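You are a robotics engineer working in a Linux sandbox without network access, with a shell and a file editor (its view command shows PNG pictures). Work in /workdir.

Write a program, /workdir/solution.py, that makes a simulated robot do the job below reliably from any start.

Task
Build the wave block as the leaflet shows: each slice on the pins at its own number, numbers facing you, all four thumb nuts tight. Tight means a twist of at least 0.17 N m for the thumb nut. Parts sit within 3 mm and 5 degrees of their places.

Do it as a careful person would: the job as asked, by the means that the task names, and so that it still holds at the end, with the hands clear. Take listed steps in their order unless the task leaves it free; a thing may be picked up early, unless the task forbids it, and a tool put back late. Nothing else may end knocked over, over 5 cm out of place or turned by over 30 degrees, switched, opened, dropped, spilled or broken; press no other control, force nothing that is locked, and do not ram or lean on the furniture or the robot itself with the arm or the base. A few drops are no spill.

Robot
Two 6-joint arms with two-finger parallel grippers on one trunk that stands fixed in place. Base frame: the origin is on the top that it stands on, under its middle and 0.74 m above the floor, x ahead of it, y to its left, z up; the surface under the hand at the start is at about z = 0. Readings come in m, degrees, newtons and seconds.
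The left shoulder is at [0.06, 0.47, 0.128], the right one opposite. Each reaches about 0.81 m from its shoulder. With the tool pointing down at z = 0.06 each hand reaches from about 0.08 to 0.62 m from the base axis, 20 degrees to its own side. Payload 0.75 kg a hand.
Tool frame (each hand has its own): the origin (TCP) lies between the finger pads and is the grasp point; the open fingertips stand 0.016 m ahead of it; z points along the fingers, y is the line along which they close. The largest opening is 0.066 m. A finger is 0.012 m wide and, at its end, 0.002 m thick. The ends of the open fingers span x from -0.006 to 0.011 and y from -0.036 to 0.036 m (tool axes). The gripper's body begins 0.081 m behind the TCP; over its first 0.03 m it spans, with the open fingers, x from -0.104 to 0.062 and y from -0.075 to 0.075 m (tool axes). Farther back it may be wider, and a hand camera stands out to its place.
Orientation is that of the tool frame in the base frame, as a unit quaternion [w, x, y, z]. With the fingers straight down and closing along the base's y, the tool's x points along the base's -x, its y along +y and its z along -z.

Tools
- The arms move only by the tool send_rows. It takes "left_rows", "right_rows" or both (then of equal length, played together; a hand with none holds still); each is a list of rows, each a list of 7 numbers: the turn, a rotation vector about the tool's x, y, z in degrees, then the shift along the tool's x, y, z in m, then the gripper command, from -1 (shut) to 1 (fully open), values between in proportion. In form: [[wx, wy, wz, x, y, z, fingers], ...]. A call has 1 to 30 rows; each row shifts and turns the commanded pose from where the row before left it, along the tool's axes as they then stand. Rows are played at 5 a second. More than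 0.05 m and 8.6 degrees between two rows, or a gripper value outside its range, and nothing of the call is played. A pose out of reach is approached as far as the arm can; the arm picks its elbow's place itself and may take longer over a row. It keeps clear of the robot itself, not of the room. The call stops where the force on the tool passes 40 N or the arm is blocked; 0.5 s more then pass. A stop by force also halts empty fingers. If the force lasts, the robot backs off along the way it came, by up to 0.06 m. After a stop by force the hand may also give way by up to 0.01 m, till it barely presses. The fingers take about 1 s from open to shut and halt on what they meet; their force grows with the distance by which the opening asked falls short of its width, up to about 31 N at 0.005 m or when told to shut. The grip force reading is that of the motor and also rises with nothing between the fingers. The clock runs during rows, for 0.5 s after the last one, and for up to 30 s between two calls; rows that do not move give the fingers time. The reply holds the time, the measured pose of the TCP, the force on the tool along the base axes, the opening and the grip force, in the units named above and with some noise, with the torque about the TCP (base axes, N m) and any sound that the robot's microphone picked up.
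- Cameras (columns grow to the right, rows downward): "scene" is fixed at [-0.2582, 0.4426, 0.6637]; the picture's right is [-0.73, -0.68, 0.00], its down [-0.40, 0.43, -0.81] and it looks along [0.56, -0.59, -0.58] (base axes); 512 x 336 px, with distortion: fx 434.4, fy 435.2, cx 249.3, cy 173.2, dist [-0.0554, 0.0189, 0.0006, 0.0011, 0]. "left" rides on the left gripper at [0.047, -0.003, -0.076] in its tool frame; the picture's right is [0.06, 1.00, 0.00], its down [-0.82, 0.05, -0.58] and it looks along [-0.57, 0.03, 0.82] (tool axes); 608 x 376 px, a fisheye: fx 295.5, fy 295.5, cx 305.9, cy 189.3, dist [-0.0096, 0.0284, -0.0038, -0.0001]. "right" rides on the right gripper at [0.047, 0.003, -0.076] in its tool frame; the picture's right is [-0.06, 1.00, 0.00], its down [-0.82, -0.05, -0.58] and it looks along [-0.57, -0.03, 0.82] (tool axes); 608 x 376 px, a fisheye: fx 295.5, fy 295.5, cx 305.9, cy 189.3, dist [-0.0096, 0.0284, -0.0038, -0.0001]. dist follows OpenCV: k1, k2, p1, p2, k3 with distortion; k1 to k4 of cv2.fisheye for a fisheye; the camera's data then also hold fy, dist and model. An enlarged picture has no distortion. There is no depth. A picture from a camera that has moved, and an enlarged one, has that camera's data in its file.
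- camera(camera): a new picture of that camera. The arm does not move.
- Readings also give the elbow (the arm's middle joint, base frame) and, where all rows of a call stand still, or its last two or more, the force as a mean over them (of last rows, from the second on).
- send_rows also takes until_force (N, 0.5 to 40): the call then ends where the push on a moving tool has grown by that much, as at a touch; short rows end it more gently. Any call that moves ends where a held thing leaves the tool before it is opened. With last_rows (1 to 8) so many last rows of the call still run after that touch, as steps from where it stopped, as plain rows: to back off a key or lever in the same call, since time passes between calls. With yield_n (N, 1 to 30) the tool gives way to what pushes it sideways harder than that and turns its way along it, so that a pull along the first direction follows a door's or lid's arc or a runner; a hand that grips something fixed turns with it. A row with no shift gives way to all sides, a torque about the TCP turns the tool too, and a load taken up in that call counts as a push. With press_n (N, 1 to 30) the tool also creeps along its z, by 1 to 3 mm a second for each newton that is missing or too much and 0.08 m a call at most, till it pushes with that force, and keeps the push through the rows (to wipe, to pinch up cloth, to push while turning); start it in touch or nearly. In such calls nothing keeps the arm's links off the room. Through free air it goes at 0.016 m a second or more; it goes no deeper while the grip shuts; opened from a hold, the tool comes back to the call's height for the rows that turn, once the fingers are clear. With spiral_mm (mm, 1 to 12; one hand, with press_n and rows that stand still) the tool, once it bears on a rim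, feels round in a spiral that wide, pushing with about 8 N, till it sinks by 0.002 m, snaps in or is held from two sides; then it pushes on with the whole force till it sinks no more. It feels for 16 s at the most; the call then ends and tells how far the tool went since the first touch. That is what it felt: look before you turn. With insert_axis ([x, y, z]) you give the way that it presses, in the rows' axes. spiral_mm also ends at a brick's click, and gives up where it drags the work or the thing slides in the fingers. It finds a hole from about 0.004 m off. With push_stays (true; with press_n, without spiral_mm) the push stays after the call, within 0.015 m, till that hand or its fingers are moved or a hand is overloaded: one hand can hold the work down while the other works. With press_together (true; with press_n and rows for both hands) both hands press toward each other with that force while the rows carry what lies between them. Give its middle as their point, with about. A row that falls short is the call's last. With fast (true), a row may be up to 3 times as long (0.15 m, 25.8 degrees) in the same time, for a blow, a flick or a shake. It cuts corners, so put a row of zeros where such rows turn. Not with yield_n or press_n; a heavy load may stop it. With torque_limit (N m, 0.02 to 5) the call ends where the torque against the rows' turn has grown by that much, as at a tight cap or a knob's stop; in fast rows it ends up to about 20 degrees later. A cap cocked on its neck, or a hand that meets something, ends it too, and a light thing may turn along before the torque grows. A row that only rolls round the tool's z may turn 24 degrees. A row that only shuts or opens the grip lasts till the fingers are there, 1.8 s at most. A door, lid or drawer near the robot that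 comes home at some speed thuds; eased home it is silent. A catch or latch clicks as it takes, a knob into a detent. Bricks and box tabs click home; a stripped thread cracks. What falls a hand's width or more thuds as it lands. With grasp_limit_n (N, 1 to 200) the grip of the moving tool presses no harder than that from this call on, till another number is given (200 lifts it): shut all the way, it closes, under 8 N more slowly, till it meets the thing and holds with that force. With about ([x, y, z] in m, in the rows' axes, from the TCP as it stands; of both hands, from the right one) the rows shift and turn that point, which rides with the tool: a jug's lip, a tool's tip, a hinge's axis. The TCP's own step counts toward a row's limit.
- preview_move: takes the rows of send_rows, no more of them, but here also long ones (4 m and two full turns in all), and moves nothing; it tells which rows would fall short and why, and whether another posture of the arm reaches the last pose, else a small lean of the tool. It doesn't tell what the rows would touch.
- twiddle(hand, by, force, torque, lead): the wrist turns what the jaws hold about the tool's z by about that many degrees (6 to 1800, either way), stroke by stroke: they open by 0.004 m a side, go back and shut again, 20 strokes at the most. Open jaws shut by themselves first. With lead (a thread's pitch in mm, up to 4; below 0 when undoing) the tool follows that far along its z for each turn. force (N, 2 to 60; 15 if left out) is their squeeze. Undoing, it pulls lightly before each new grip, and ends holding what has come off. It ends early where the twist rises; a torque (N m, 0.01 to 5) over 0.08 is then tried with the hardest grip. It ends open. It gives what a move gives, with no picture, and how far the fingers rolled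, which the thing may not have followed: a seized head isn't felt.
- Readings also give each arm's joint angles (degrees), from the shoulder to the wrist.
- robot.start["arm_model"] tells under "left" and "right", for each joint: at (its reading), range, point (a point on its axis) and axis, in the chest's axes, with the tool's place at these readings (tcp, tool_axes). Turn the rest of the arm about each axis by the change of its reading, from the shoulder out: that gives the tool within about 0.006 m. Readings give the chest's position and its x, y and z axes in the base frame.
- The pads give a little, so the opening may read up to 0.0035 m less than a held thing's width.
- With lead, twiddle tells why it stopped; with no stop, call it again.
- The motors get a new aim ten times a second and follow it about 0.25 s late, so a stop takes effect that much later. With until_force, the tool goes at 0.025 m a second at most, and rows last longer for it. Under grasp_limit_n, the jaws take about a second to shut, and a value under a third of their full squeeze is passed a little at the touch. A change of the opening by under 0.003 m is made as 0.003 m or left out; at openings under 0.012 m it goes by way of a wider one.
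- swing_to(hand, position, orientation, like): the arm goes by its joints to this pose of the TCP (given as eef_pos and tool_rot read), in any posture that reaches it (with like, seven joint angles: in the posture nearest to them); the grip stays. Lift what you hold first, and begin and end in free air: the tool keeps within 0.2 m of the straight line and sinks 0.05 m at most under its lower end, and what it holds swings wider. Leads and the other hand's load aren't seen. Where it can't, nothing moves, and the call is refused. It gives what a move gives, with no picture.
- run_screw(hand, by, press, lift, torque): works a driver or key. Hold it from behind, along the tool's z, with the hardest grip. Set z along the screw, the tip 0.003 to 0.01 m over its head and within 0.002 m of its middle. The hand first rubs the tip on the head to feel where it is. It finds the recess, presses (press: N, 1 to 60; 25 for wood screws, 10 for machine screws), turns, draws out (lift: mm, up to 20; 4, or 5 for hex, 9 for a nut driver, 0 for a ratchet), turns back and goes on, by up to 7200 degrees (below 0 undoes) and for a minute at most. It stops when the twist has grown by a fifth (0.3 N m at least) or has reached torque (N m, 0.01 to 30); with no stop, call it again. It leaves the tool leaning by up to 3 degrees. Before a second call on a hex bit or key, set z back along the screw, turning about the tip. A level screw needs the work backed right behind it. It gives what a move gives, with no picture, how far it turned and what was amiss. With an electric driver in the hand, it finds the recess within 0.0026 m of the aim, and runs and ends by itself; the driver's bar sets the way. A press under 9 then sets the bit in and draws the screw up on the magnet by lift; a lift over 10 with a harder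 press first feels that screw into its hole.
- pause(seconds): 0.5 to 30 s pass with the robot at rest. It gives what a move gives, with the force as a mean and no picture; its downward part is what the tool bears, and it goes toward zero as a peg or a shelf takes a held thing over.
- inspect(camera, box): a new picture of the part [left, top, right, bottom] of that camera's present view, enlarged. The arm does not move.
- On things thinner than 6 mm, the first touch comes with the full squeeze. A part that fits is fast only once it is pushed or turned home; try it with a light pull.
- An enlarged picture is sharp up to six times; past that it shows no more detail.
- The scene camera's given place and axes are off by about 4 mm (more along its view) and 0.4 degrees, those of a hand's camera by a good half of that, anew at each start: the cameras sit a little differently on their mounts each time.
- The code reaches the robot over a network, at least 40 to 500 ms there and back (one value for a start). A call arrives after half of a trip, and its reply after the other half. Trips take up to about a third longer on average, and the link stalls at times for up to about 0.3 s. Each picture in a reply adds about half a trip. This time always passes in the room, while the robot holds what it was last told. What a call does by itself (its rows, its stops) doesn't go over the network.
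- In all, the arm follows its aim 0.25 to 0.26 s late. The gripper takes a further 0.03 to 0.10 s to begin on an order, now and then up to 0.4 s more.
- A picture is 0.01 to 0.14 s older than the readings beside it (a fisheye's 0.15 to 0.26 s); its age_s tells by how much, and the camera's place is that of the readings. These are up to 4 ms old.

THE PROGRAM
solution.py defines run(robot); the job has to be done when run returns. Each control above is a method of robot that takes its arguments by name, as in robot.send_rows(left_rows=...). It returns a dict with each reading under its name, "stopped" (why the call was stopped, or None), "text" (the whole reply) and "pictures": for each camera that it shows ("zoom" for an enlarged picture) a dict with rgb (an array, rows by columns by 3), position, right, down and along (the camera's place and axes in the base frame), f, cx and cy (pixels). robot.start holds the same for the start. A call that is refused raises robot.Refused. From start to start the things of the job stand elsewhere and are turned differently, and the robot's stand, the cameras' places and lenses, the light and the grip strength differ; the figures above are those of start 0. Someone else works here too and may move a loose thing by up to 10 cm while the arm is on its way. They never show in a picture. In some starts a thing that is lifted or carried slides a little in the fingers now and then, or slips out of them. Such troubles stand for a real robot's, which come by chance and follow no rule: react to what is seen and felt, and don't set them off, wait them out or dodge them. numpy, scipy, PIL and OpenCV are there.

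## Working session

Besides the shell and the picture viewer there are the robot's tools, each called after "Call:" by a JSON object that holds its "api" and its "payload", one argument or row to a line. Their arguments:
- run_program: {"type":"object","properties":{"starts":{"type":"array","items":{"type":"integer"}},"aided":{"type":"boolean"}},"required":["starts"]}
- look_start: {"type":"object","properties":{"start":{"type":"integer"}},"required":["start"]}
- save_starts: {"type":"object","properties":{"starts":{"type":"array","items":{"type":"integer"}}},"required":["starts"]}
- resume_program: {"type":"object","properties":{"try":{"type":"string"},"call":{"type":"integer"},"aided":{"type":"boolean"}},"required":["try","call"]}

Start 0 reads:
t: 0.0
left_eef_pos: [0.2907, 0.0025, 0.2325]
left_tool_rot: [-0.001, 0.001, 1.0, 0.002]
left_wrist_force: [0.9, -1.9, 0.2]
left_torque: [0.01, 0.0, 0.0]
left_finger_gap: 0.0659
left_grasp_force: 0.0
left_joint angles: [63.7, 44.3, 0.0, 19.8, 0.0, 116.1, 63.6]
left_elbow: [0.1721, 0.244, 0.3011]
right_eef_pos: [0.3442, -0.3341, 0.2802]
right_tool_rot: [-0.003, -0.001, 1.0, -0.003]
right_wrist_force: [-0.3, 0.3, 0.4]
right_torque: [-0.03, 0.04, 0.02]
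right_finger_gap: 0.0659
right_grasp_force: 0.0
right_joint angles: [25.7, -7.5, 0.0, 88.5, -0.1, 99.3, 25.5]
right_elbow: [0.078, -0.4611, 0.4329]
chest position: [-0.0001, 0.0, 0.1281]
chest axes: [[1.0, 0.0, 0.0], [0.0, 1.0, 0.0], [0.0, 0.0, 1.0]]
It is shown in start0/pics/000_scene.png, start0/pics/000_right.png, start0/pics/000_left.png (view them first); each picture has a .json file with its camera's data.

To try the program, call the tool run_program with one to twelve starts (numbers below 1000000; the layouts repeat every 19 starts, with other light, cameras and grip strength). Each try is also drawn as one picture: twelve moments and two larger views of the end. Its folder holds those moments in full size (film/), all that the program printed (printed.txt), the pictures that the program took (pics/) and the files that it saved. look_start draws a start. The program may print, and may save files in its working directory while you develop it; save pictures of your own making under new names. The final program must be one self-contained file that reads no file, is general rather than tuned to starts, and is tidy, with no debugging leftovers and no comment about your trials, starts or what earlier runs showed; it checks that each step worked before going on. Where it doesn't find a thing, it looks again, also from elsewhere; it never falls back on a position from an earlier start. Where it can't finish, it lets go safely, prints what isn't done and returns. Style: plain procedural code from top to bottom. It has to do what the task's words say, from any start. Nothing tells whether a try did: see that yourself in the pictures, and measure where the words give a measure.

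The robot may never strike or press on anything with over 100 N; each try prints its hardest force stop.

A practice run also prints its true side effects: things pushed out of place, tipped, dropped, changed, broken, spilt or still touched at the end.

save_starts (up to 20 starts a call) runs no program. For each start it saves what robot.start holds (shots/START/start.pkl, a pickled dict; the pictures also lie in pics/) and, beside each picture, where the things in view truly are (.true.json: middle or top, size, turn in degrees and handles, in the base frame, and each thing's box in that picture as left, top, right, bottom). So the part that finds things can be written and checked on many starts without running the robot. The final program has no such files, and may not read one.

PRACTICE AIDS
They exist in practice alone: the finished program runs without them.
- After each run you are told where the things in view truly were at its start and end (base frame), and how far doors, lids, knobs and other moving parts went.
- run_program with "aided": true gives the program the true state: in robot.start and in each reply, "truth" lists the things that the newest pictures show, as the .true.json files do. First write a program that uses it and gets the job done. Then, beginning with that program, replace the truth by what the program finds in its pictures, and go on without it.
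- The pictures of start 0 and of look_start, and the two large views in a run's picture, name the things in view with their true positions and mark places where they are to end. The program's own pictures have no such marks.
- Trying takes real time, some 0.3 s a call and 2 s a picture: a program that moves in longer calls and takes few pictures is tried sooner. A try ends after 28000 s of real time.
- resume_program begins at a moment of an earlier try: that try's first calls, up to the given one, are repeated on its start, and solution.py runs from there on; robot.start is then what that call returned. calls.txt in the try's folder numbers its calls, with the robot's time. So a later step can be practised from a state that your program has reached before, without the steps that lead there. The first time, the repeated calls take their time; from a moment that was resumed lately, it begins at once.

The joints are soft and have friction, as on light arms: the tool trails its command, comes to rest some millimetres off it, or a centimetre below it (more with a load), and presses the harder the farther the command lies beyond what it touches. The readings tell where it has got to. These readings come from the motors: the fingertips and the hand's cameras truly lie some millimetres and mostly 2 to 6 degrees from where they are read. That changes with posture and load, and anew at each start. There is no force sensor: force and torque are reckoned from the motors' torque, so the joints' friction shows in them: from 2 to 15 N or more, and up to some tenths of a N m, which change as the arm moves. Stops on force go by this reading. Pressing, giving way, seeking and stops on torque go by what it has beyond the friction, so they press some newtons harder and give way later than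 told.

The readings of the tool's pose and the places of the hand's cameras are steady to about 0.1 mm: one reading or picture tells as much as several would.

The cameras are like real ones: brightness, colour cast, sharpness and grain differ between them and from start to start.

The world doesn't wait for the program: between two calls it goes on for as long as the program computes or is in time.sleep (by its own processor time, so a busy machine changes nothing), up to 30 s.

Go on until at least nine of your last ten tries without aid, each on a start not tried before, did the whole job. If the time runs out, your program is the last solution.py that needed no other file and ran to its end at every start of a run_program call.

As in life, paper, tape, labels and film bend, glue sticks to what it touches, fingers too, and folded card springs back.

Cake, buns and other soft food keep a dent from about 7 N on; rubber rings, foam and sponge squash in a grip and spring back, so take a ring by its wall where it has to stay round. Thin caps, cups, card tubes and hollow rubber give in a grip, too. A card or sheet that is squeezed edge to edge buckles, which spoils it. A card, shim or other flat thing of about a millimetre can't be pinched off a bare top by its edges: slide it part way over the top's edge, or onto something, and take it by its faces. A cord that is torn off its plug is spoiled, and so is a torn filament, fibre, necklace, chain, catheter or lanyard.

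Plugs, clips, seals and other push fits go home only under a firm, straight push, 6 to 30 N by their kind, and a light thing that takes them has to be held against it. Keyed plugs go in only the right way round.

```bash
cd /workdir; ls -laR . | head -50; cat start0/pics/*.json; nproc; free -g; python3 -c "import cv2, scipy, numpy; print(cv2.__version__, scipy.__version__, numpy.__version__)"
```

```text
.:
total 16
drwxr-xr-x  4 agent agent 4096 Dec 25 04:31 .
drwxr-xr-x 22 root  root  4096 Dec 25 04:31 ..
drwxr-xr-x  2 agent agent 4096 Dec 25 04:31 pics
drwxr-xr-x  3 agent agent 4096 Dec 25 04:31 start0

./pics:
total 8
drwxr-xr-x 2 agent agent 4096 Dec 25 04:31 .
drwxr-xr-x 4 agent agent 4096 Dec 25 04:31 ..

./start0:
total 12
drwxr-xr-x 3 agent agent 4096 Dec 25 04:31 .
drwxr-xr-x 4 agent agent 4096 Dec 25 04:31 ..
drwxr-xr-x 2 agent agent 4096 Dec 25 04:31 pics

./start0/pics:
total 916
drwxr-xr-x 2 agent agent   4096 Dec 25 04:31 .
drwxr-xr-x 3 agent agent   4096 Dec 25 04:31 ..
-rw-r--r-- 1 agent agent    274 Jan  1  1970 000_left.json
-rw-r--r-- 1 agent agent 319734 Jan  1  1970 000_left.png
-rw-r--r-- 1 agent agent    277 Jan  1  1970 000_right.json
-rw-r--r-- 1 agent agent 313008 Jan  1  1970 000_right.png
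-rw-r--r-- 1 agent agent    277 Jan  1  1970 000_scene.json
-rw-r--r-- 1 agent agent 277406 Jan  1  1970 000_scene.png
{"position": [0.2433, 0.0003, 0.3077], "right": [-0.0576, 0.9984, 0.003], "down": [0.8168, 0.0454, 0.5751], "along": [0.574, 0.0356, -0.8181], "f": 295.5, "cx": 305.9, "cy": 189.3, "fy": 295.5, "dist": [-0.0096, 0.0284, -0.0038, -0.0001], "model": "fisheye", "age_s": 0.232}{"position": [0.2967, -0.3315, 0.3559], "right": [0.0597, 0.9982, -0.0051], "down": [0.8188, -0.046, 0.5722], "along": [0.571, -0.0383, -0.8201], "f": 295.5, "cx": 305.9, "cy": 189.3, "fy": 295.5, "dist": [-0.0096, 0.0284, -0.0038, -0.0001], "model": "fisheye", "age_s": 0.228}{"position": [-0.2582, 0.4426, 0.6637], "right": [-0.7293, -0.6842, 0.0], "down": [-0.399, 0.4253, -0.8123], "along": [0.5558, -0.5924, -0.5832], "f": 434.4, "cx": 249.3, "cy": 173.2, "fy": 435.2, "dist": [-0.0554, 0.0189, 0.0006, 0.0011, 0], "model": "radial", "age_s": 0.053}2
               total        used        free      shared  buff/cache   available
Mem:               3           0           3           0           0           3
Swap:              0           0           0
4.12.0 1.16.1 2.3.5
```

View /workdir/start0/pics/000_scene.png

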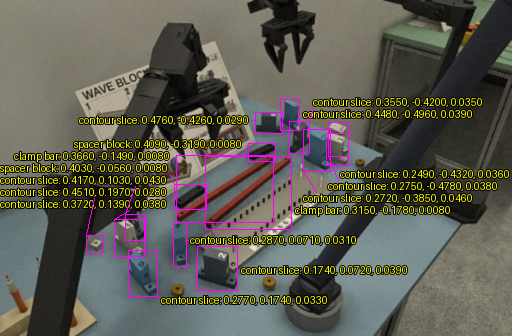

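View /workdir/start0/pics/000_right.png

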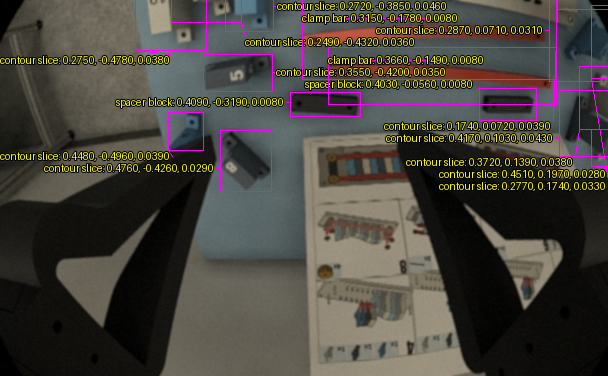

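View /workdir/start0/pics/000_left.png

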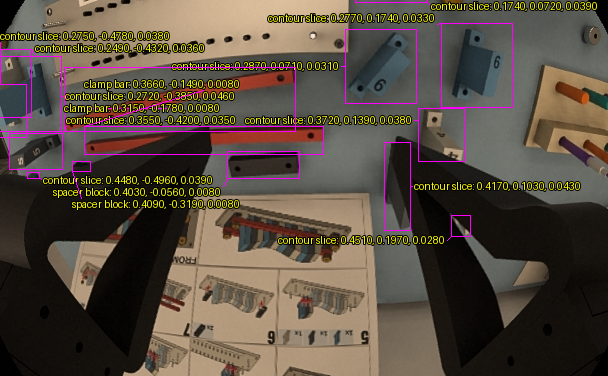

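Call:
{"api": "save_starts", "payload": {
  "starts": [0,1,2,3,4,5,6,7,8,9,10,11,12,13,14,15,16,17,18]
}}

```text
shots/0: start.pkl, pics/000_scene.true.json, pics/000_right.true.json, pics/000_left.true.json
shots/1: start.pkl, pics/000_scene.true.json, pics/000_right.true.json, pics/000_left.true.json
shots/2: start.pkl, pics/000_scene.true.json, pics/000_right.true.json, pics/000_left.true.json
shots/3: start.pkl, pics/000_scene.true.json, pics/000_right.true.json, pics/000_left.true.json
shots/4: start.pkl, pics/000_scene.true.json, pics/000_right.true.json, pics/000_left.true.json
shots/5: start.pkl, pics/000_scene.true.json, pics/000_right.true.json, pics/000_left.true.json
shots/6: start.pkl, pics/000_scene.true.json, pics/000_right.true.json, pics/000_left.true.json
shots/7: start.pkl, pics/000_scene.true.json, pics/000_right.true.json, pics/000_left.true.json
shots/8: start.pkl, pics/000_scene.true.json, pics/000_right.true.json, pics/000_left.true.json
shots/9: start.pkl, pics/000_scene.true.json, pics/000_right.true.json, pics/000_left.true.json
shots/10: start.pkl, pics/000_scene.true.json, pics/000_right.true.json, pics/000_left.true.json
shots/11: start.pkl, pics/000_scene.true.json, pics/000_right.true.json, pics/000_left.true.json
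shots/12: start.pkl, pics/000_scene.true.json, pics/000_right.true.json, pics/000_left.true.json
shots/13: start.pkl, pics/000_scene.true.json, pics/000_right.true.json, pics/000_left.true.json
shots/14: start.pkl, pics/000_scene.true.json, pics/000_right.true.json, pics/000_left.true.json
shots/15: start.pkl, pics/000_scene.true.json, pics/000_right.true.json, pics/000_left.true.json
shots/16: start.pkl, pics/000_scene.true.json, pics/000_right.true.json, pics/000_left.true.json
shots/17: start.pkl, pics/000_scene.true.json, pics/000_right.true.json, pics/000_left.true.json
shots/18: start.pkl, pics/000_scene.true.json, pics/000_right.true.json, pics/000_left.true.json
```

```bash
cd /workdir; ls -la shots/0 shots/0/pics; python3 -c "
import json
for c in ['scene']:
    d=json.load(open(f'shots/0/pics/000_{c}.true.json'))
    print(type(d))
    for x in (d if isinstance(d,list) else d.items()): print(x)
"
python3 -c "
import pickle
d=pickle.load(open('shots/0/start.pkl','rb'))
for k,v in d.items():
    if k=='pictures':
        for c,p in v.items(): print(c,{a:(b if a!='rgb' else b.shape) for a,b in p.items()})
    else: print(k,':',v)
"
```

```text
shots/0:
total 1864
drwxr-xr-x  3 agent agent    4096 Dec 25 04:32 .
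drwxr-xr-x 21 agent agent    4096 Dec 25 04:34 ..
drwxr-xr-x  2 agent agent    4096 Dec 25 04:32 pics
-rw-r--r--  1 agent agent 1892718 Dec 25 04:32 start.pkl

shots/0/pics:
total 880
drwxr-xr-x 2 agent agent   4096 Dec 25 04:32 .
drwxr-xr-x 3 agent agent   4096 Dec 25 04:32 ..
-rw-r--r-- 1 agent agent    274 Jan  1  1970 000_left.json
-rw-r--r-- 1 agent agent 306747 Jan  1  1970 000_left.png
-rw-r--r-- 1 agent agent   2745 Jan  1  1970 000_left.true.json
-rw-r--r-- 1 agent agent    277 Jan  1  1970 000_right.json
-rw-r--r-- 1 agent agent 296208 Jan  1  1970 000_right.png
-rw-r--r-- 1 agent agent   2775 Jan  1  1970 000_right.true.json
-rw-r--r-- 1 agent agent    277 Jan  1  1970 000_scene.json
-rw-r--r-- 1 agent agent 262057 Jan  1  1970 000_scene.png
-rw-r--r-- 1 agent agent   2792 Jan  1  1970 000_scene.true.json
<class 'dict'>
('time_s', 0.0)
('things', [{'name': 'contour slice', 'centre': [0.249, -0.432, 0.036], 'size': [0.018, 0.078, 0.073], 'yaw': -83.0, 'tilt': 0, 'foot_top_z': [0.0, 0.073], 'box': [326, 133, 348, 165]}, {'name': 'contour slice', 'centre': [0.174, 0.072, 0.039], 'size': [0.018, 0.078, 0.077], 'yaw': -68.0, 'tilt': 0, 'foot_top_z': [0.0, 0.077], 'box': [197, 246, 237, 290]}, {'name': 'contour slice', 'centre': [0.448, -0.496, 0.039], 'size': [0.018, 0.078, 0.078], 'yaw': -101.0, 'tilt': 0, 'foot_top_z': [0.0, 0.078], 'box': [280, 99, 299, 130]}, {'name': 'contour slice', 'centre': [0.372, 0.139, 0.038], 'size': [0.018, 0.078, 0.076], 'yaw': -89.0, 'tilt': 0, 'foot_top_z': [0.0, 0.076], 'box': [114, 219, 144, 256]}, {'name': 'contour slice', 'centre': [0.355, -0.42, 0.035], 'size': [0.018, 0.078, 0.07], 'yaw': -177.0, 'tilt': 0, 'foot_top_z': [0.0, 0.071], 'box': [289, 121, 309, 153]}, {'name': 'contour slice', 'centre': [0.287, 0.071, 0.031], 'size':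 [0.018, 0.078, 0.063], 'yaw': 53.0, 'tilt': 0, 'foot_top_z': [0.0, 0.063], 'box': [173, 222, 186, 266]}, {'name': 'contour slice', 'centre': [0.451, 0.197, 0.028], 'size': [0.018, 0.078, 0.057], 'yaw': 111.0, 'tilt': 0, 'foot_top_z': [0.0, 0.057], 'box': [86, 235, 103, 252]}, {'name': 'contour slice', 'centre': [0.476, -0.426, 0.029], 'size': [0.018, 0.078, 0.058], 'yaw': -53.0, 'tilt': 0, 'foot_top_z': [0.0, 0.058], 'box': [255, 112, 282, 133]}, {'name': 'contour slice', 'centre': [0.277, 0.174, 0.033], 'size': [0.018, 0.078, 0.066], 'yaw': -96.0, 'tilt': 0, 'foot_top_z': [0.0, 0.066], 'box': [128, 250, 157, 296]}, {'name': 'contour slice', 'centre': [0.275, -0.478, 0.038], 'size': [0.018, 0.078, 0.076], 'yaw': -93.0, 'tilt': 0, 'foot_top_z': [0.0, 0.076], 'box': [328, 122, 348, 156]}, {'name': 'contour slice', 'centre': [0.417, 0.103, 0.043], 'size': [0.018, 0.078, 0.086], 'yaw': -89.0, 'tilt': 0, 'foot_top_z': [0.0, 0.086], 'box': [125, 214, 145, 240]}, {'name': 'contour slice', 'centre': [0.272, -0.385, 0.046], 'size': [0.018, 0.078, 0.091], 'yaw': -93.0, 'tilt': 0, 'foot_top_z': [0.0, 0.091], 'box': [303, 129, 330, 171]}, {'name': 'spacer block', 'centre': [0.403, -0.056, 0.008], 'size': [0.022, 0.082, 0.015], 'yaw': -176.0, 'tilt': 0, 'foot_top_z': [0.0, 0.015], 'box': [174, 184, 206, 209]}, {'name': 'clamp bar', 'centre': [0.315, -0.178, 0.008], 'size': [0.326, 0.014, 0.015], 'yaw': -84.0, 'tilt': 0, 'foot_top_z': [0.0, 0.015], 'box': [205, 156, 291, 229]}, {'name': 'spacer block', 'centre': [0.409, -0.319, 0.008], 'size': [0.022, 0.082, 0.015], 'yaw': -6.0, 'tilt': 0, 'foot_top_z': [0.0, 0.015], 'box': [248, 143, 275, 161]}, {'name': 'clamp bar', 'centre': [0.366, -0.149, 0.008], 'size': [0.326, 0.014, 0.015], 'yaw': -89.0, 'tilt': 0, 'foot_top_z': [0.0, 0.015],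 'box': [176, 155, 273, 222]}])
stopped : None
text : t: 0.0
left_eef_pos: [0.2907, 0.0025, 0.2325]
left_tool_rot: [-0.001, 0.001, 1.0, 0.002]
left_wrist_force: [0.9, -1.9, 0.2]
left_torque: [0.01, 0.0, 0.0]
left_finger_gap: 0.0659
left_grasp_force: 0.0
left_joint angles: [63.7, 44.3, 0.0, 19.8, 0.0, 116.1, 63.6]
left_elbow: [0.1721, 0.244, 0.3011]
right_eef_pos: [0.3442, -0.3341, 0.2802]
right_tool_rot: [-0.003, -0.001, 1.0, -0.003]
right_wrist_force: [-0.3, 0.3, 0.4]
right_torque: [-0.03, 0.04, 0.02]
right_finger_gap: 0.0659
right_grasp_force: 0.0
right_joint angles: [25.7, -7.5, 0.0, 88.5, -0.1, 99.3, 25.5]
right_elbow: [0.078, -0.4611, 0.4329]
chest position: [-0.0001, 0.0, 0.1281]
chest axes: [[1.0, 0.0, 0.0], [0.0, 1.0, 0.0], [0.0, 0.0, 1.0]]
t : 0.0
left_eef_pos : [0.2907, 0.0025, 0.2325]
left_tool_rot : [-0.001, 0.001, 1.0, 0.002]
left_wrist_force : [0.9, -1.9, 0.2]
left_torque : [0.01, 0.0, 0.0]
left_finger_gap : 0.0659
left_grasp_force : 0.0
left_joint angles : [63.7, 44.3, 0.0, 19.8, 0.0, 116.1, 63.6]
left_elbow : [0.1721, 0.244, 0.3011]
right_eef_pos : [0.3442, -0.3341, 0.2802]
right_tool_rot : [-0.003, -0.001, 1.0, -0.003]
right_wrist_force : [-0.3, 0.3, 0.4]
right_torque : [-0.03, 0.04, 0.02]
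right_finger_gap : 0.0659
right_grasp_force : 0.0
right_joint angles : [25.7, -7.5, 0.0, 88.5, -0.1, 99.3, 25.5]
right_elbow : [0.078, -0.4611, 0.4329]
chest position : [-0.0001, 0.0, 0.1281]
chest axes : [[1.0, 0.0, 0.0], [0.0, 1.0, 0.0], [0.0, 0.0, 1.0]]
scene {'position': array([-0.2582,  0.4426,  0.6637]), 'right': array([-0.7293, -0.6842,  0.    ]), 'down': array([-0.399 ,  0.4253, -0.8123]), 'along': array([ 0.5558, -0.5924, -0.5832]), 'f': 434.4, 'cx': 249.3, 'cy': 173.2, 'fy': 435.2, 'dist': array([-0.0554,  0.0189,  0.0006,  0.0011,  0.    ]), 'model': 'radial', 'age_s': 0.053, 'rgb': (336, 512, 3)}
right {'position': array([ 0.2967, -0.3315,  0.3559]), 'right': array([ 0.0597,  0.9982, -0.0051]), 'down': array([ 0.8188, -0.046 ,  0.5722]), 'along': array([ 0.571 , -0.0383, -0.8201]), 'f': 295.5, 'cx': 305.9, 'cy': 189.3, 'fy': 295.5, 'dist': array([-0.0096,  0.0284, -0.0038, -0.0001]), 'model': 'fisheye', 'age_s': 0.228, 'rgb': (376, 608, 3)}
left {'position': array([2.433e-01, 3.000e-04, 3.077e-01]), 'right': array([-0.0576,  0.9984,  0.003 ]), 'down': array([0.8168, 0.0454, 0.5751]), 'along': array([ 0.574 ,  0.0356, -0.8181]), 'f': 295.5, 'cx': 305.9, 'cy': 189.3, 'fy': 295.5, 'dist': array([-0.0096,  0.0284, -0.0038, -0.0001]), 'model': 'fisheye', 'age_s': 0.232, 'rgb': (376, 608, 3)}
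arm_model : {'left': {'at': [63.74, 44.33, 0.0, 19.77, 0.01, 116.12, 63.63], 'range': [[-175.0, 175.0], [-104.0, 70.0], [0.0, 0.0], [2.0, 178.0], [-175.0, 175.0], [-105.0, 126.0], [-175.0, 175.0]], 'point': [[0.06, 0.47, -0.048], [0.06, 0.47, 0.0], [0.06, 0.47, 0.0], [0.1716, 0.2438, 0.173], [0.2512, 0.0825, 0.2604], [0.291, 0.0018, 0.3041], [0.2908, 0.0022, 0.1993]], 'axis': [[0.0, 0.0, -1.0], [0.8968, 0.4425, 0.0], [0.0, 0.0, 0.0], [0.8968, 0.4425, 0.0], [-0.3981, 0.8067, -0.4368], [0.8968, 0.4425, -0.0001], [0.0018, -0.0035, 1.0]], 'slides': [False, False, False, False, False, False, False], 'tcp': [0.2907, 0.0025, 0.1043], 'tool_axes': [[-1.0, 0.0011, 0.001], [0.0011, 1.0, 0.0035], [-0.001, 0.0035, -1.0]]}, 'right': {'at': [25.67, -7.47, 0.0, 88.55, -0.11, 99.32, 25.53], 'range': [[-175.0, 175.0], [-104.0, 70.0], [0.0, 0.0], [2.0, 178.0], [-175.0, 175.0], [-105.0, 126.0], [-175.0, 175.0]], 'point': [[0.06, -0.47, -0.048], [0.06, -0.47, 0.0], [0.06, -0.47, 0.0], [0.078, -0.4613, 0.3052], [0.2561, -0.3757, 0.3363], [0.3452, -0.333, 0.3518], [0.3446, -0.3334, 0.247]], 'axis': [[0.0, 0.0, 1.0], [-0.4331, 0.9013, 0.0], [0.0, 0.0, 0.0], [-0.4331, 0.9013, 0.0], [0.8904, 0.4279, 0.1552], [-0.4329, 0.9015, -0.0019], [-0.0054, -0.0046, -1.0]], 'slides': [False, False, False, False, False, False, False], 'tcp': [0.3442, -0.3339, 0.152], 'tool_axes': [[-1.0, -0.0014, 0.0046], [-0.0014, 1.0, -0.0046], [-0.0046, -0.0046, -1.0]]}}
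```

```bash
cd /workdir; mkdir -p v; cat > mont.py <<'EOF'
import sys, cv2, numpy as np
def mont(files, out, cols=2, scale=1.0, label=True):
    ims=[]
    for f in files:
        im=cv2.imread(f) if isinstance(f,str) else f
        if scale!=1: im=cv2.resize(im,None,fx=scale,fy=scale,interpolation=cv2.INTER_CUBIC)
        im=im.copy()
        if label and isinstance(f,str): cv2.putText(im,f[-30:],(3,12),cv2.FONT_HERSHEY_SIMPLEX,0.4,(0,255,255),1)
        ims.append(im)
    h=max(i.shape[0] for i in ims); w=max(i.shape[1] for i in ims)
    rows=(len(ims)+cols-1)//cols
    M=np.zeros((rows*h,cols*w,3),np.uint8)
    for k,i in enumerate(ims):
        M[(k//cols)*h:(k//cols)*h+i.shape[0],(k%cols)*w:(k%cols)*w+i.shape[1]]=i
    cv2.imwrite(out,M)
if __name__=='__main__':
    mont(sys.argv[4:],sys.argv[1],int(sys.argv[2]),float(sys.argv[3]))
EOF
python3 mont.py v/a.png 1 3 shots/0/pics/000_scene.png
python3 mont.py v/b.png 3 1.2 shots/{1,2,3,4,5,6,7,8,9}/pics/000_scene.png
python3 mont.py v/c.png 3 1.2 shots/{10,11,12,13,14,15,16,17,18}/pics/000_scene.png
python3 mont.py v/d.png 1 2 shots/0/pics/000_{left,right}.png
```

```text
(no output)
```

View /workdir/v/a.png

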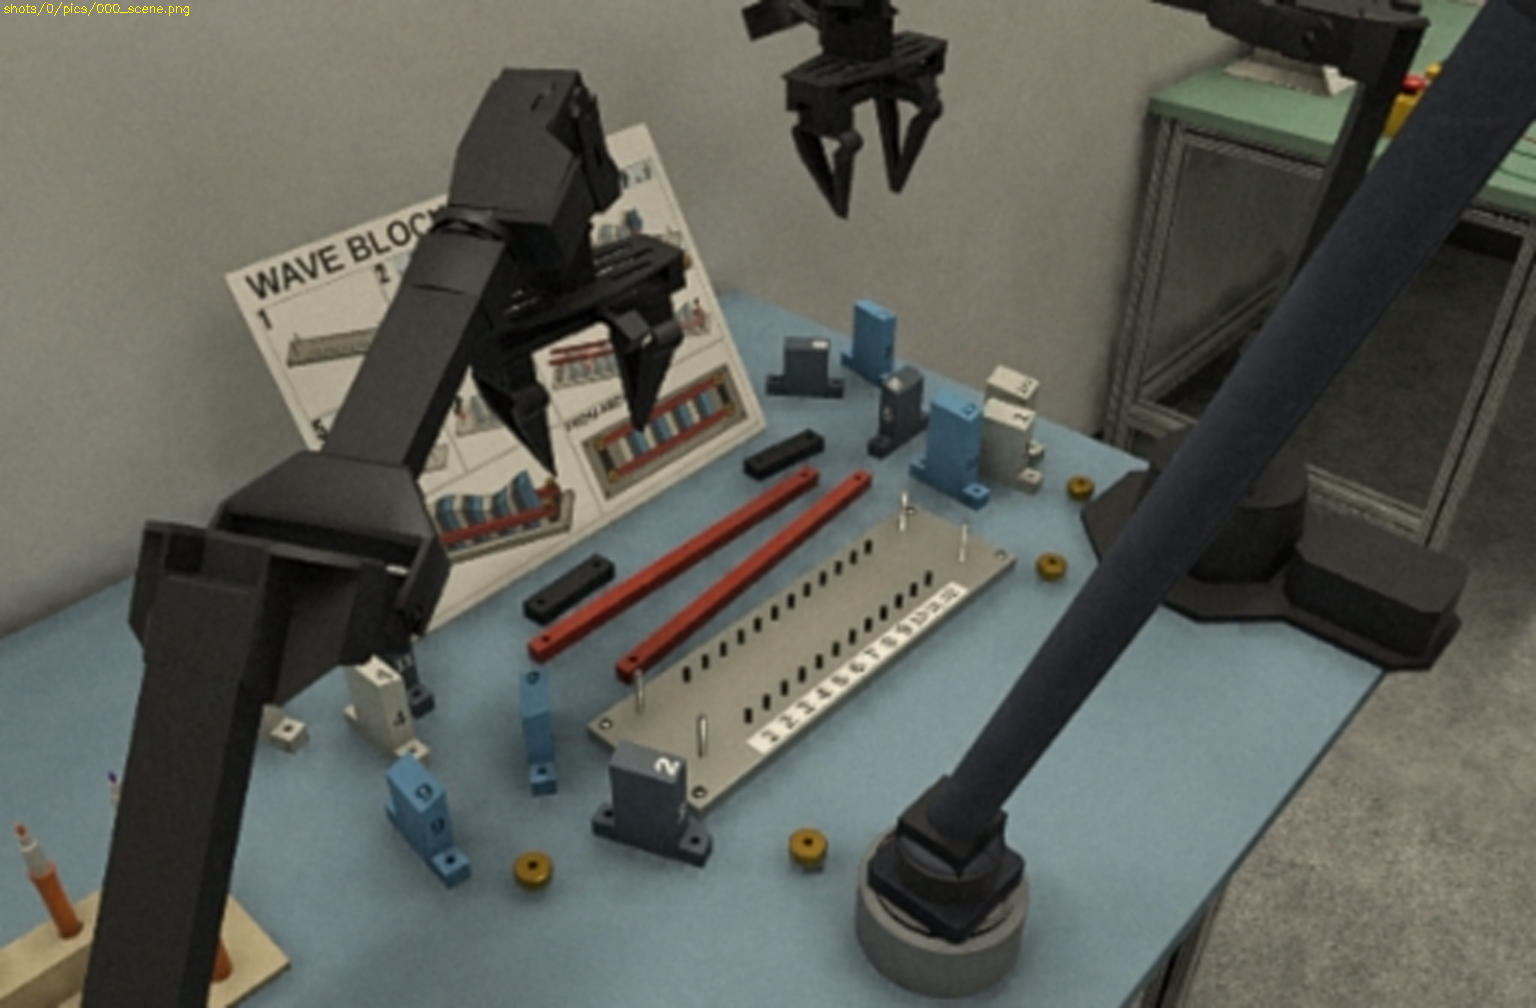

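View /workdir/v/b.png

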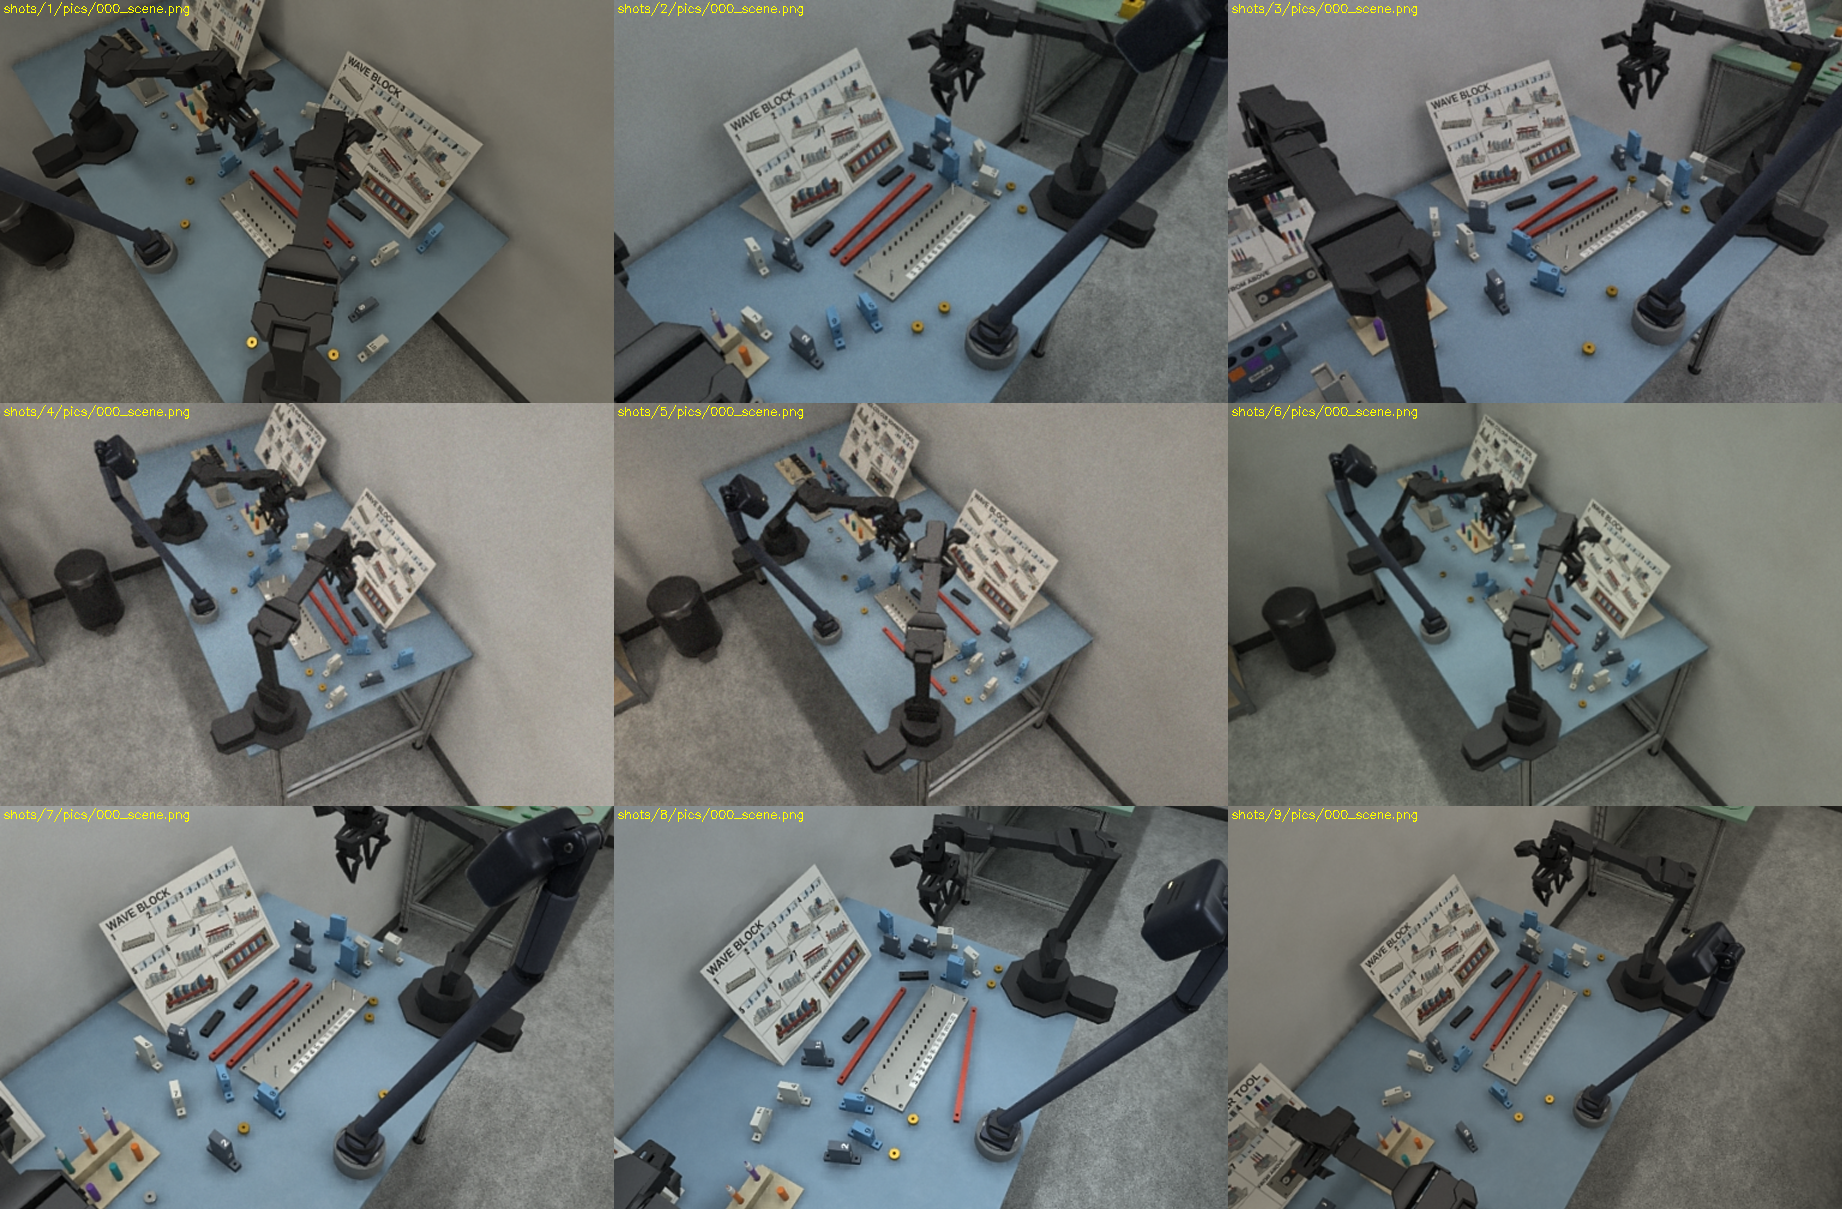

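View /workdir/v/d.png

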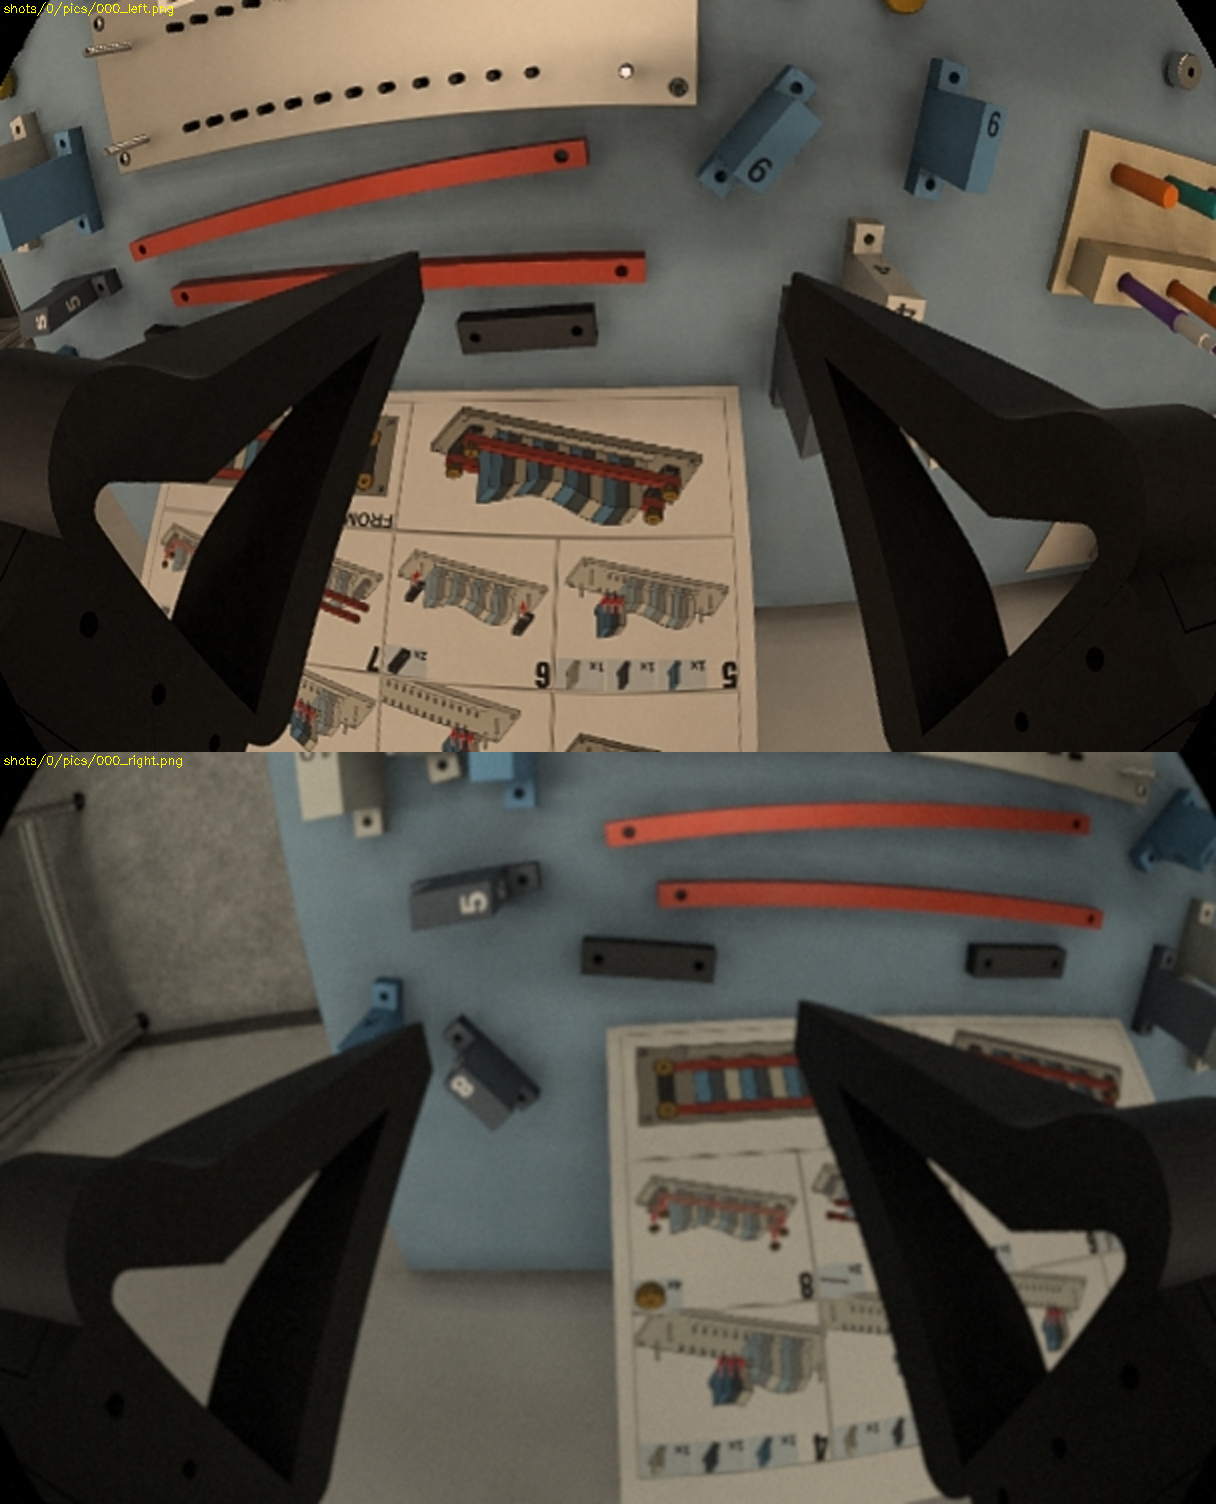

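```bash
cd /workdir; cat > stat.py <<'EOF'
import json,pickle,numpy as np
for s in range(19):
    T={}
    for c in ['scene','left','right']:
        d=json.load(open(f'shots/{s}/pics/000_{c}.true.json'))
        for t in d['things']:
            T[(t['name'],tuple(t['centre']))]=t
    st=pickle.load(open(f'shots/{s}/start.pkl','rb'))
    print('START',s,st['left_eef_pos'],st['left_tool_rot'],st['right_eef_pos'],st['right_tool_rot'],st['chest position'],st['pictures']['scene']['position'],st['pictures']['scene']['f'])
    if s<4:
      for k,t in sorted(T.items(),key=lambda kv:(kv[0][0],kv[1]['size'][2])):
        print('   ',t['name'],t['centre'],t['size'],t['yaw'],t['tilt'], [k for k in t if k not in('name','centre','size','yaw','tilt','box','foot_top_z')])
    else: print('   ',sorted(set(k[0] for k in T)),len(T))
EOF
mv stat.py st1.py; python3 st1.py
```

```text
START 0 [0.2907, 0.0025, 0.2325] [-0.001, 0.001, 1.0, 0.002] [0.3442, -0.3341, 0.2802] [-0.003, -0.001, 1.0, -0.003] [-0.0001, 0.0, 0.1281] [-0.2582  0.4426  0.6637] 434.4
    clamp bar [0.315, -0.178, 0.008] [0.326, 0.014, 0.015] -84.0 0 []
    clamp bar [0.366, -0.149, 0.008] [0.326, 0.014, 0.015] -89.0 0 []
    contour slice [0.451, 0.197, 0.028] [0.018, 0.078, 0.057] 111.0 0 []
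    contour slice [0.476, -0.426, 0.029] [0.018, 0.078, 0.058] -53.0 0 []
    contour slice [0.287, 0.071, 0.031] [0.018, 0.078, 0.063] 53.0 0 []
    contour slice [0.277, 0.174, 0.033] [0.018, 0.078, 0.066] -96.0 0 []
    contour slice [0.355, -0.42, 0.035] [0.018, 0.078, 0.07] -177.0 0 []
    contour slice [0.249, -0.432, 0.036] [0.018, 0.078, 0.073] -83.0 0 []
    contour slice [0.372, 0.139, 0.038] [0.018, 0.078, 0.076] -89.0 0 []
    contour slice [0.275, -0.478, 0.038] [0.018, 0.078, 0.076] -93.0 0 []
    contour slice [0.174, 0.072, 0.039] [0.018, 0.078, 0.077] -68.0 0 []
    contour slice [0.448, -0.496, 0.039] [0.018, 0.078, 0.078] -101.0 0 []
    contour slice [0.417, 0.103, 0.043] [0.018, 0.078, 0.086] -89.0 0 []
    contour slice [0.272, -0.385, 0.046] [0.018, 0.078, 0.091] -93.0 0 []
    spacer block [0.403, -0.056, 0.008] [0.022, 0.082, 0.015] -176.0 0 []
    spacer block [0.409, -0.319, 0.008] [0.022, 0.082, 0.015] -6.0 0 []
START 1 [0.2897, 0.0177, 0.2295] [-0.004, 0.001, 1.0, 0.007] [0.3519, -0.2264, 0.2318] [-0.004, -0.001, 1.0, -0.004] [-0.0001, 0.0001, 0.128] [ 0.0193 -0.5445  0.893 ] 320.8
    clamp bar [0.399, -0.136, 0.008] [0.326, 0.014, 0.015] -90.0 0 []
    clamp bar [0.347, -0.102, 0.008] [0.326, 0.014, 0.015] -87.0 0 []
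    contour slice [0.622, 0.116, 0.028] [0.018, 0.078, 0.057] 30.0 0 []
    contour slice [0.304, -0.436, 0.029] [0.018, 0.078, 0.058] -97.0 0 []
    contour slice [0.3, 0.113, 0.031] [0.018, 0.078, 0.063] -83.0 0 []
    contour slice [0.413, 0.15, 0.033] [0.018, 0.078, 0.066] -90.0 0 []
    contour slice [0.341, -0.34, 0.035] [0.018, 0.078, 0.07] 96.0 0 []
    contour slice [0.441, -0.373, 0.036] [0.018, 0.078, 0.073] -99.0 0 []
    contour slice [0.444, 0.19, 0.038] [0.018, 0.078, 0.076] -91.0 0 []
    contour slice [0.258, -0.512, 0.038] [0.018, 0.078, 0.076] -95.0 0 []
    contour slice [0.291, 0.213, 0.039] [0.018, 0.078, 0.077] -116.0 0 []
    contour slice [0.56, -0.417, 0.039] [0.018, 0.078, 0.078] -89.0 0 []
    contour slice [0.44, 0.094, 0.043] [0.018, 0.078, 0.086] -90.0 0 []
    contour slice [0.227, -0.371, 0.046] [0.018, 0.078, 0.091] -97.0 0 []
    spacer block [0.47, 0.019, 0.008] [0.022, 0.082, 0.015] -28.0 0 []
    spacer block [0.475, -0.217, 0.008] [0.022, 0.082, 0.015] 8.0 0 []
START 2 [0.3967, 0.4692, 0.2824] [-0.004, -0.001, 1.0, 0.0] [0.3056, -0.2861, 0.2872] [-0.003, -0.001, 1.0, -0.003] [-0.0001, 0.0002, 0.1281] [-0.2163  0.5045  0.8844] 434.4
    clamp bar [0.368, -0.129, 0.008] [0.326, 0.014, 0.015] -89.0 0 []
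    clamp bar [0.415, -0.133, 0.008] [0.326, 0.014, 0.015] -85.0 0 []
    contour slice [0.381, 0.259, 0.028] [0.018, 0.078, 0.057] -88.0 0 []
    contour slice [0.429, -0.428, 0.029] [0.018, 0.078, 0.058] -99.0 0 []
    contour slice [0.227, 0.096, 0.031] [0.018, 0.078, 0.063] -108.0 0 []
    contour slice [0.254, 0.165, 0.033] [0.018, 0.078, 0.066] -120.0 0 []
    contour slice [0.446, -0.35, 0.035] [0.018, 0.078, 0.07] -87.0 0 []
    contour slice [0.327, -0.443, 0.036] [0.018, 0.078, 0.073] -124.0 0 []
    contour slice [0.507, 0.151, 0.038] [0.018, 0.078, 0.076] -104.0 0 []
    contour slice [0.25, -0.368, 0.038] [0.018, 0.078, 0.076] -85.0 0 []
    contour slice [0.262, 0.236, 0.039] [0.018, 0.078, 0.077] -89.0 0 []
    contour slice [0.466, -0.471, 0.039] [0.018, 0.078, 0.078] -95.0 0 []
    contour slice [0.464, 0.104, 0.043] [0.018, 0.078, 0.086] -84.0 0 []
    contour slice [0.35, -0.348, 0.046] [0.018, 0.078, 0.091] -104.0 0 []
    spacer block [0.471, 0.001, 0.008] [0.022, 0.082, 0.015] 3.0 0 []
    spacer block [0.474, -0.258, 0.008] [0.022, 0.082, 0.015] 0.0 0 []
START 3 [0.3968, 0.4695, 0.2859] [-0.003, -0.001, 1.0, 0.001] [0.3041, -0.2877, 0.2912] [-0.003, -0.002, 1.0, -0.002] [-0.0001, 0.0001, 0.1277] [-0.2594  0.5782  0.7468] 384.1
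    clamp bar [0.353, -0.132, 0.008] [0.326, 0.014, 0.015] -93.0 0 []
    clamp bar [0.407, -0.134, 0.008] [0.326, 0.014, 0.015] -86.0 0 []
    contour slice [0.538, 0.162, 0.028] [0.018, 0.078, 0.057] -121.0 0 []
    contour slice [0.427, -0.409, 0.029] [0.018, 0.078, 0.058] -119.0 0 []
    contour slice [0.334, 0.061, 0.031] [0.018, 0.078, 0.063] -84.0 0 []
    contour slice [0.214, 0.093, 0.033] [0.018, 0.078, 0.066] -69.0 0 []
    contour slice [0.333, -0.448, 0.035] [0.018, 0.078, 0.07] -77.0 0 []
    contour slice [0.234, -0.349, 0.036] [0.018, 0.078, 0.073] -108.0 0 []
    contour slice [0.42, 0.154, 0.038] [0.018, 0.078, 0.076] -93.0 0 []
    contour slice [0.234, -0.512, 0.038] [0.018, 0.078, 0.076] -87.0 0 []
    contour slice [0.26, 0.197, 0.039] [0.018, 0.078, 0.077] -100.0 0 []
    contour slice [0.43, -0.48, 0.039] [0.018, 0.078, 0.078] -110.0 0 []
    contour slice [0.466, 0.082, 0.043] [0.018, 0.078, 0.086] -54.0 0 []
    contour slice [0.226, -0.424, 0.046] [0.018, 0.078, 0.091] -116.0 0 []
    spacer block [0.473, -0.061, 0.008] [0.022, 0.082, 0.015] -14.0 0 []
    spacer block [0.466, -0.211, 0.008] [0.022, 0.082, 0.015] 165.0 0 []
START 4 [0.2883, 0.035, 0.2581] [-0.003, 0.0, 1.0, 0.007] [0.3422, -0.3044, 0.2762] [-0.004, -0.002, 1.0, -0.002] [0.0001, -0.0001, 0.1278] [-0.1981 -1.1659  1.4163] 434.4
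    ['clamp bar', 'contour slice', 'spacer block'] 16
START 5 [0.29, 0.0114, 0.2297] [-0.003, 0.001, 1.0, 0.006] [0.2778, -0.2203, 0.3287] [-0.002, -0.001, 1.0, -0.004] [0.0, -0.0001, 0.1279] [-0.3365 -0.9879  1.5082] 434.4
    ['clamp bar', 'contour slice', 'spacer block'] 16
START 6 [0.2862, 0.0502, 0.2772] [-0.004, 0.0, 1.0, 0.006] [0.3143, -0.2767, 0.3233] [-0.004, -0.001, 1.0, -0.004] [-0.0002, 0.0001, 0.128] [-0.3662 -1.1425  1.347 ] 434.4
    ['clamp bar', 'contour slice', 'spacer block'] 16
START 7 [0.3957, 0.4693, 0.2047] [-0.004, 0.001, 1.0, 0.001] [0.2825, -0.3933, 0.3451] [-0.004, 0.0, 1.0, -0.002] [0.0002, -0.0, 0.1281] [-0.2163  0.4605  0.9242] 434.4
    ['clamp bar', 'contour slice', 'spacer block'] 16
START 8 [0.3968, 0.4705, 0.2639] [-0.003, 0.0, 1.0, -0.001] [0.3171, -0.344, 0.2683] [-0.003, -0.001, 1.0, -0.002] [-0.0, -0.0002, 0.1279] [-0.0463  0.4708  1.0132] 410.1
    ['clamp bar', 'contour slice', 'spacer block'] 16
START 9 [0.3954, 0.4707, 0.2043] [-0.005, 0.0, 1.0, -0.001] [0.3464, -0.3789, 0.3149] [-0.004, -0.001, 1.0, -0.003] [-0.0, -0.0001, 0.1279] [-0.1675  0.6001  1.2956] 434.4
    ['clamp bar', 'contour slice', 'spacer block'] 16
START 10 [0.3952, 0.4708, 0.2046] [-0.004, 0.0, 1.0, 0.0] [0.2796, -0.218, 0.3275] [-0.003, -0.001, 1.0, -0.004] [-0.0, 0.0001, 0.128] [-0.0247  0.4789  1.0137] 434.4
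    ['clamp bar', 'contour slice', 'spacer block'] 16
START 11 [0.3965, 0.4697, 0.2891] [-0.005, -0.001, 1.0, 0.001] [0.3862, -0.3974, 0.2941] [-0.004, -0.002, 1.0, -0.003] [-0.0001, 0.0, 0.128] [0.0515 0.5338 1.0076] 357.0
    ['clamp bar', 'contour slice', 'spacer block'] 16
START 12 [0.2904, 0.0079, 0.2295] [-0.003, 0.0, 1.0, 0.007] [0.3255, -0.2632, 0.292] [-0.004, -0.001, 1.0, -0.003] [0.0, -0.0, 0.1281] [-0.2435 -0.6647  1.238 ] 434.4
    ['clamp bar', 'contour slice', 'spacer block'] 16
START 13 [0.3956, 0.4695, 0.2048] [-0.004, 0.001, 1.0, 0.001] [0.302, -0.3536, 0.3613] [-0.003, 0.0, 1.0, -0.002] [0.0001, 0.0001, 0.1282] [-0.2262 -1.4569  1.0766] 434.4
    ['clamp bar', 'contour slice', 'spacer block'] 16
START 14 [0.29, 0.0141, 0.229] [-0.003, 0.001, 1.0, 0.006] [0.404, -0.3958, 0.2636] [-0.005, -0.001, 1.0, -0.001] [0.0, -0.0002, 0.1281] [-0.2087 -0.8012  1.1512] 434.4
    ['clamp bar', 'contour slice', 'spacer block'] 16
START 15 [0.3968, 0.4704, 0.2901] [-0.005, 0.001, 1.0, -0.001] [0.2995, -0.3799, 0.2953] [-0.004, -0.001, 1.0, -0.003] [0.0, 0.0002, 0.1278] [-0.2642  0.5868  0.7597] 372.9
    ['clamp bar', 'contour slice', 'spacer block'] 16
START 16 [0.2915, -0.0001, 0.2139] [-0.011, 0.001, 1.0, 0.02] [0.3442, -0.2936, 0.2566] [-0.004, -0.002, 1.0, -0.002] [0.0, 0.0001, 0.128] [-0.2552 -0.942   1.0115] 434.4
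    ['clamp bar', 'contour slice', 'spacer block'] 16
START 17 [0.2883, 0.0345, 0.2614] [-0.002, 0.001, 1.0, 0.006] [0.4218, -0.4059, 0.232] [-0.004, -0.001, 1.0, -0.002] [-0.0001, 0.0002, 0.128] [-0.0299 -0.7488  0.7891] 409.3
    ['clamp bar', 'contour slice', 'spacer block'] 16
START 18 [0.29, 0.0124, 0.2293] [-0.003, 0.001, 1.0, 0.007] [0.2829, -0.3087, 0.3136] [-0.003, -0.001, 1.0, -0.002] [-0.0001, -0.0, 0.1281] [ 0.0965 -0.9453  0.6553] 406.8
    ['clamp bar', 'contour slice', 'spacer block'] 16
```

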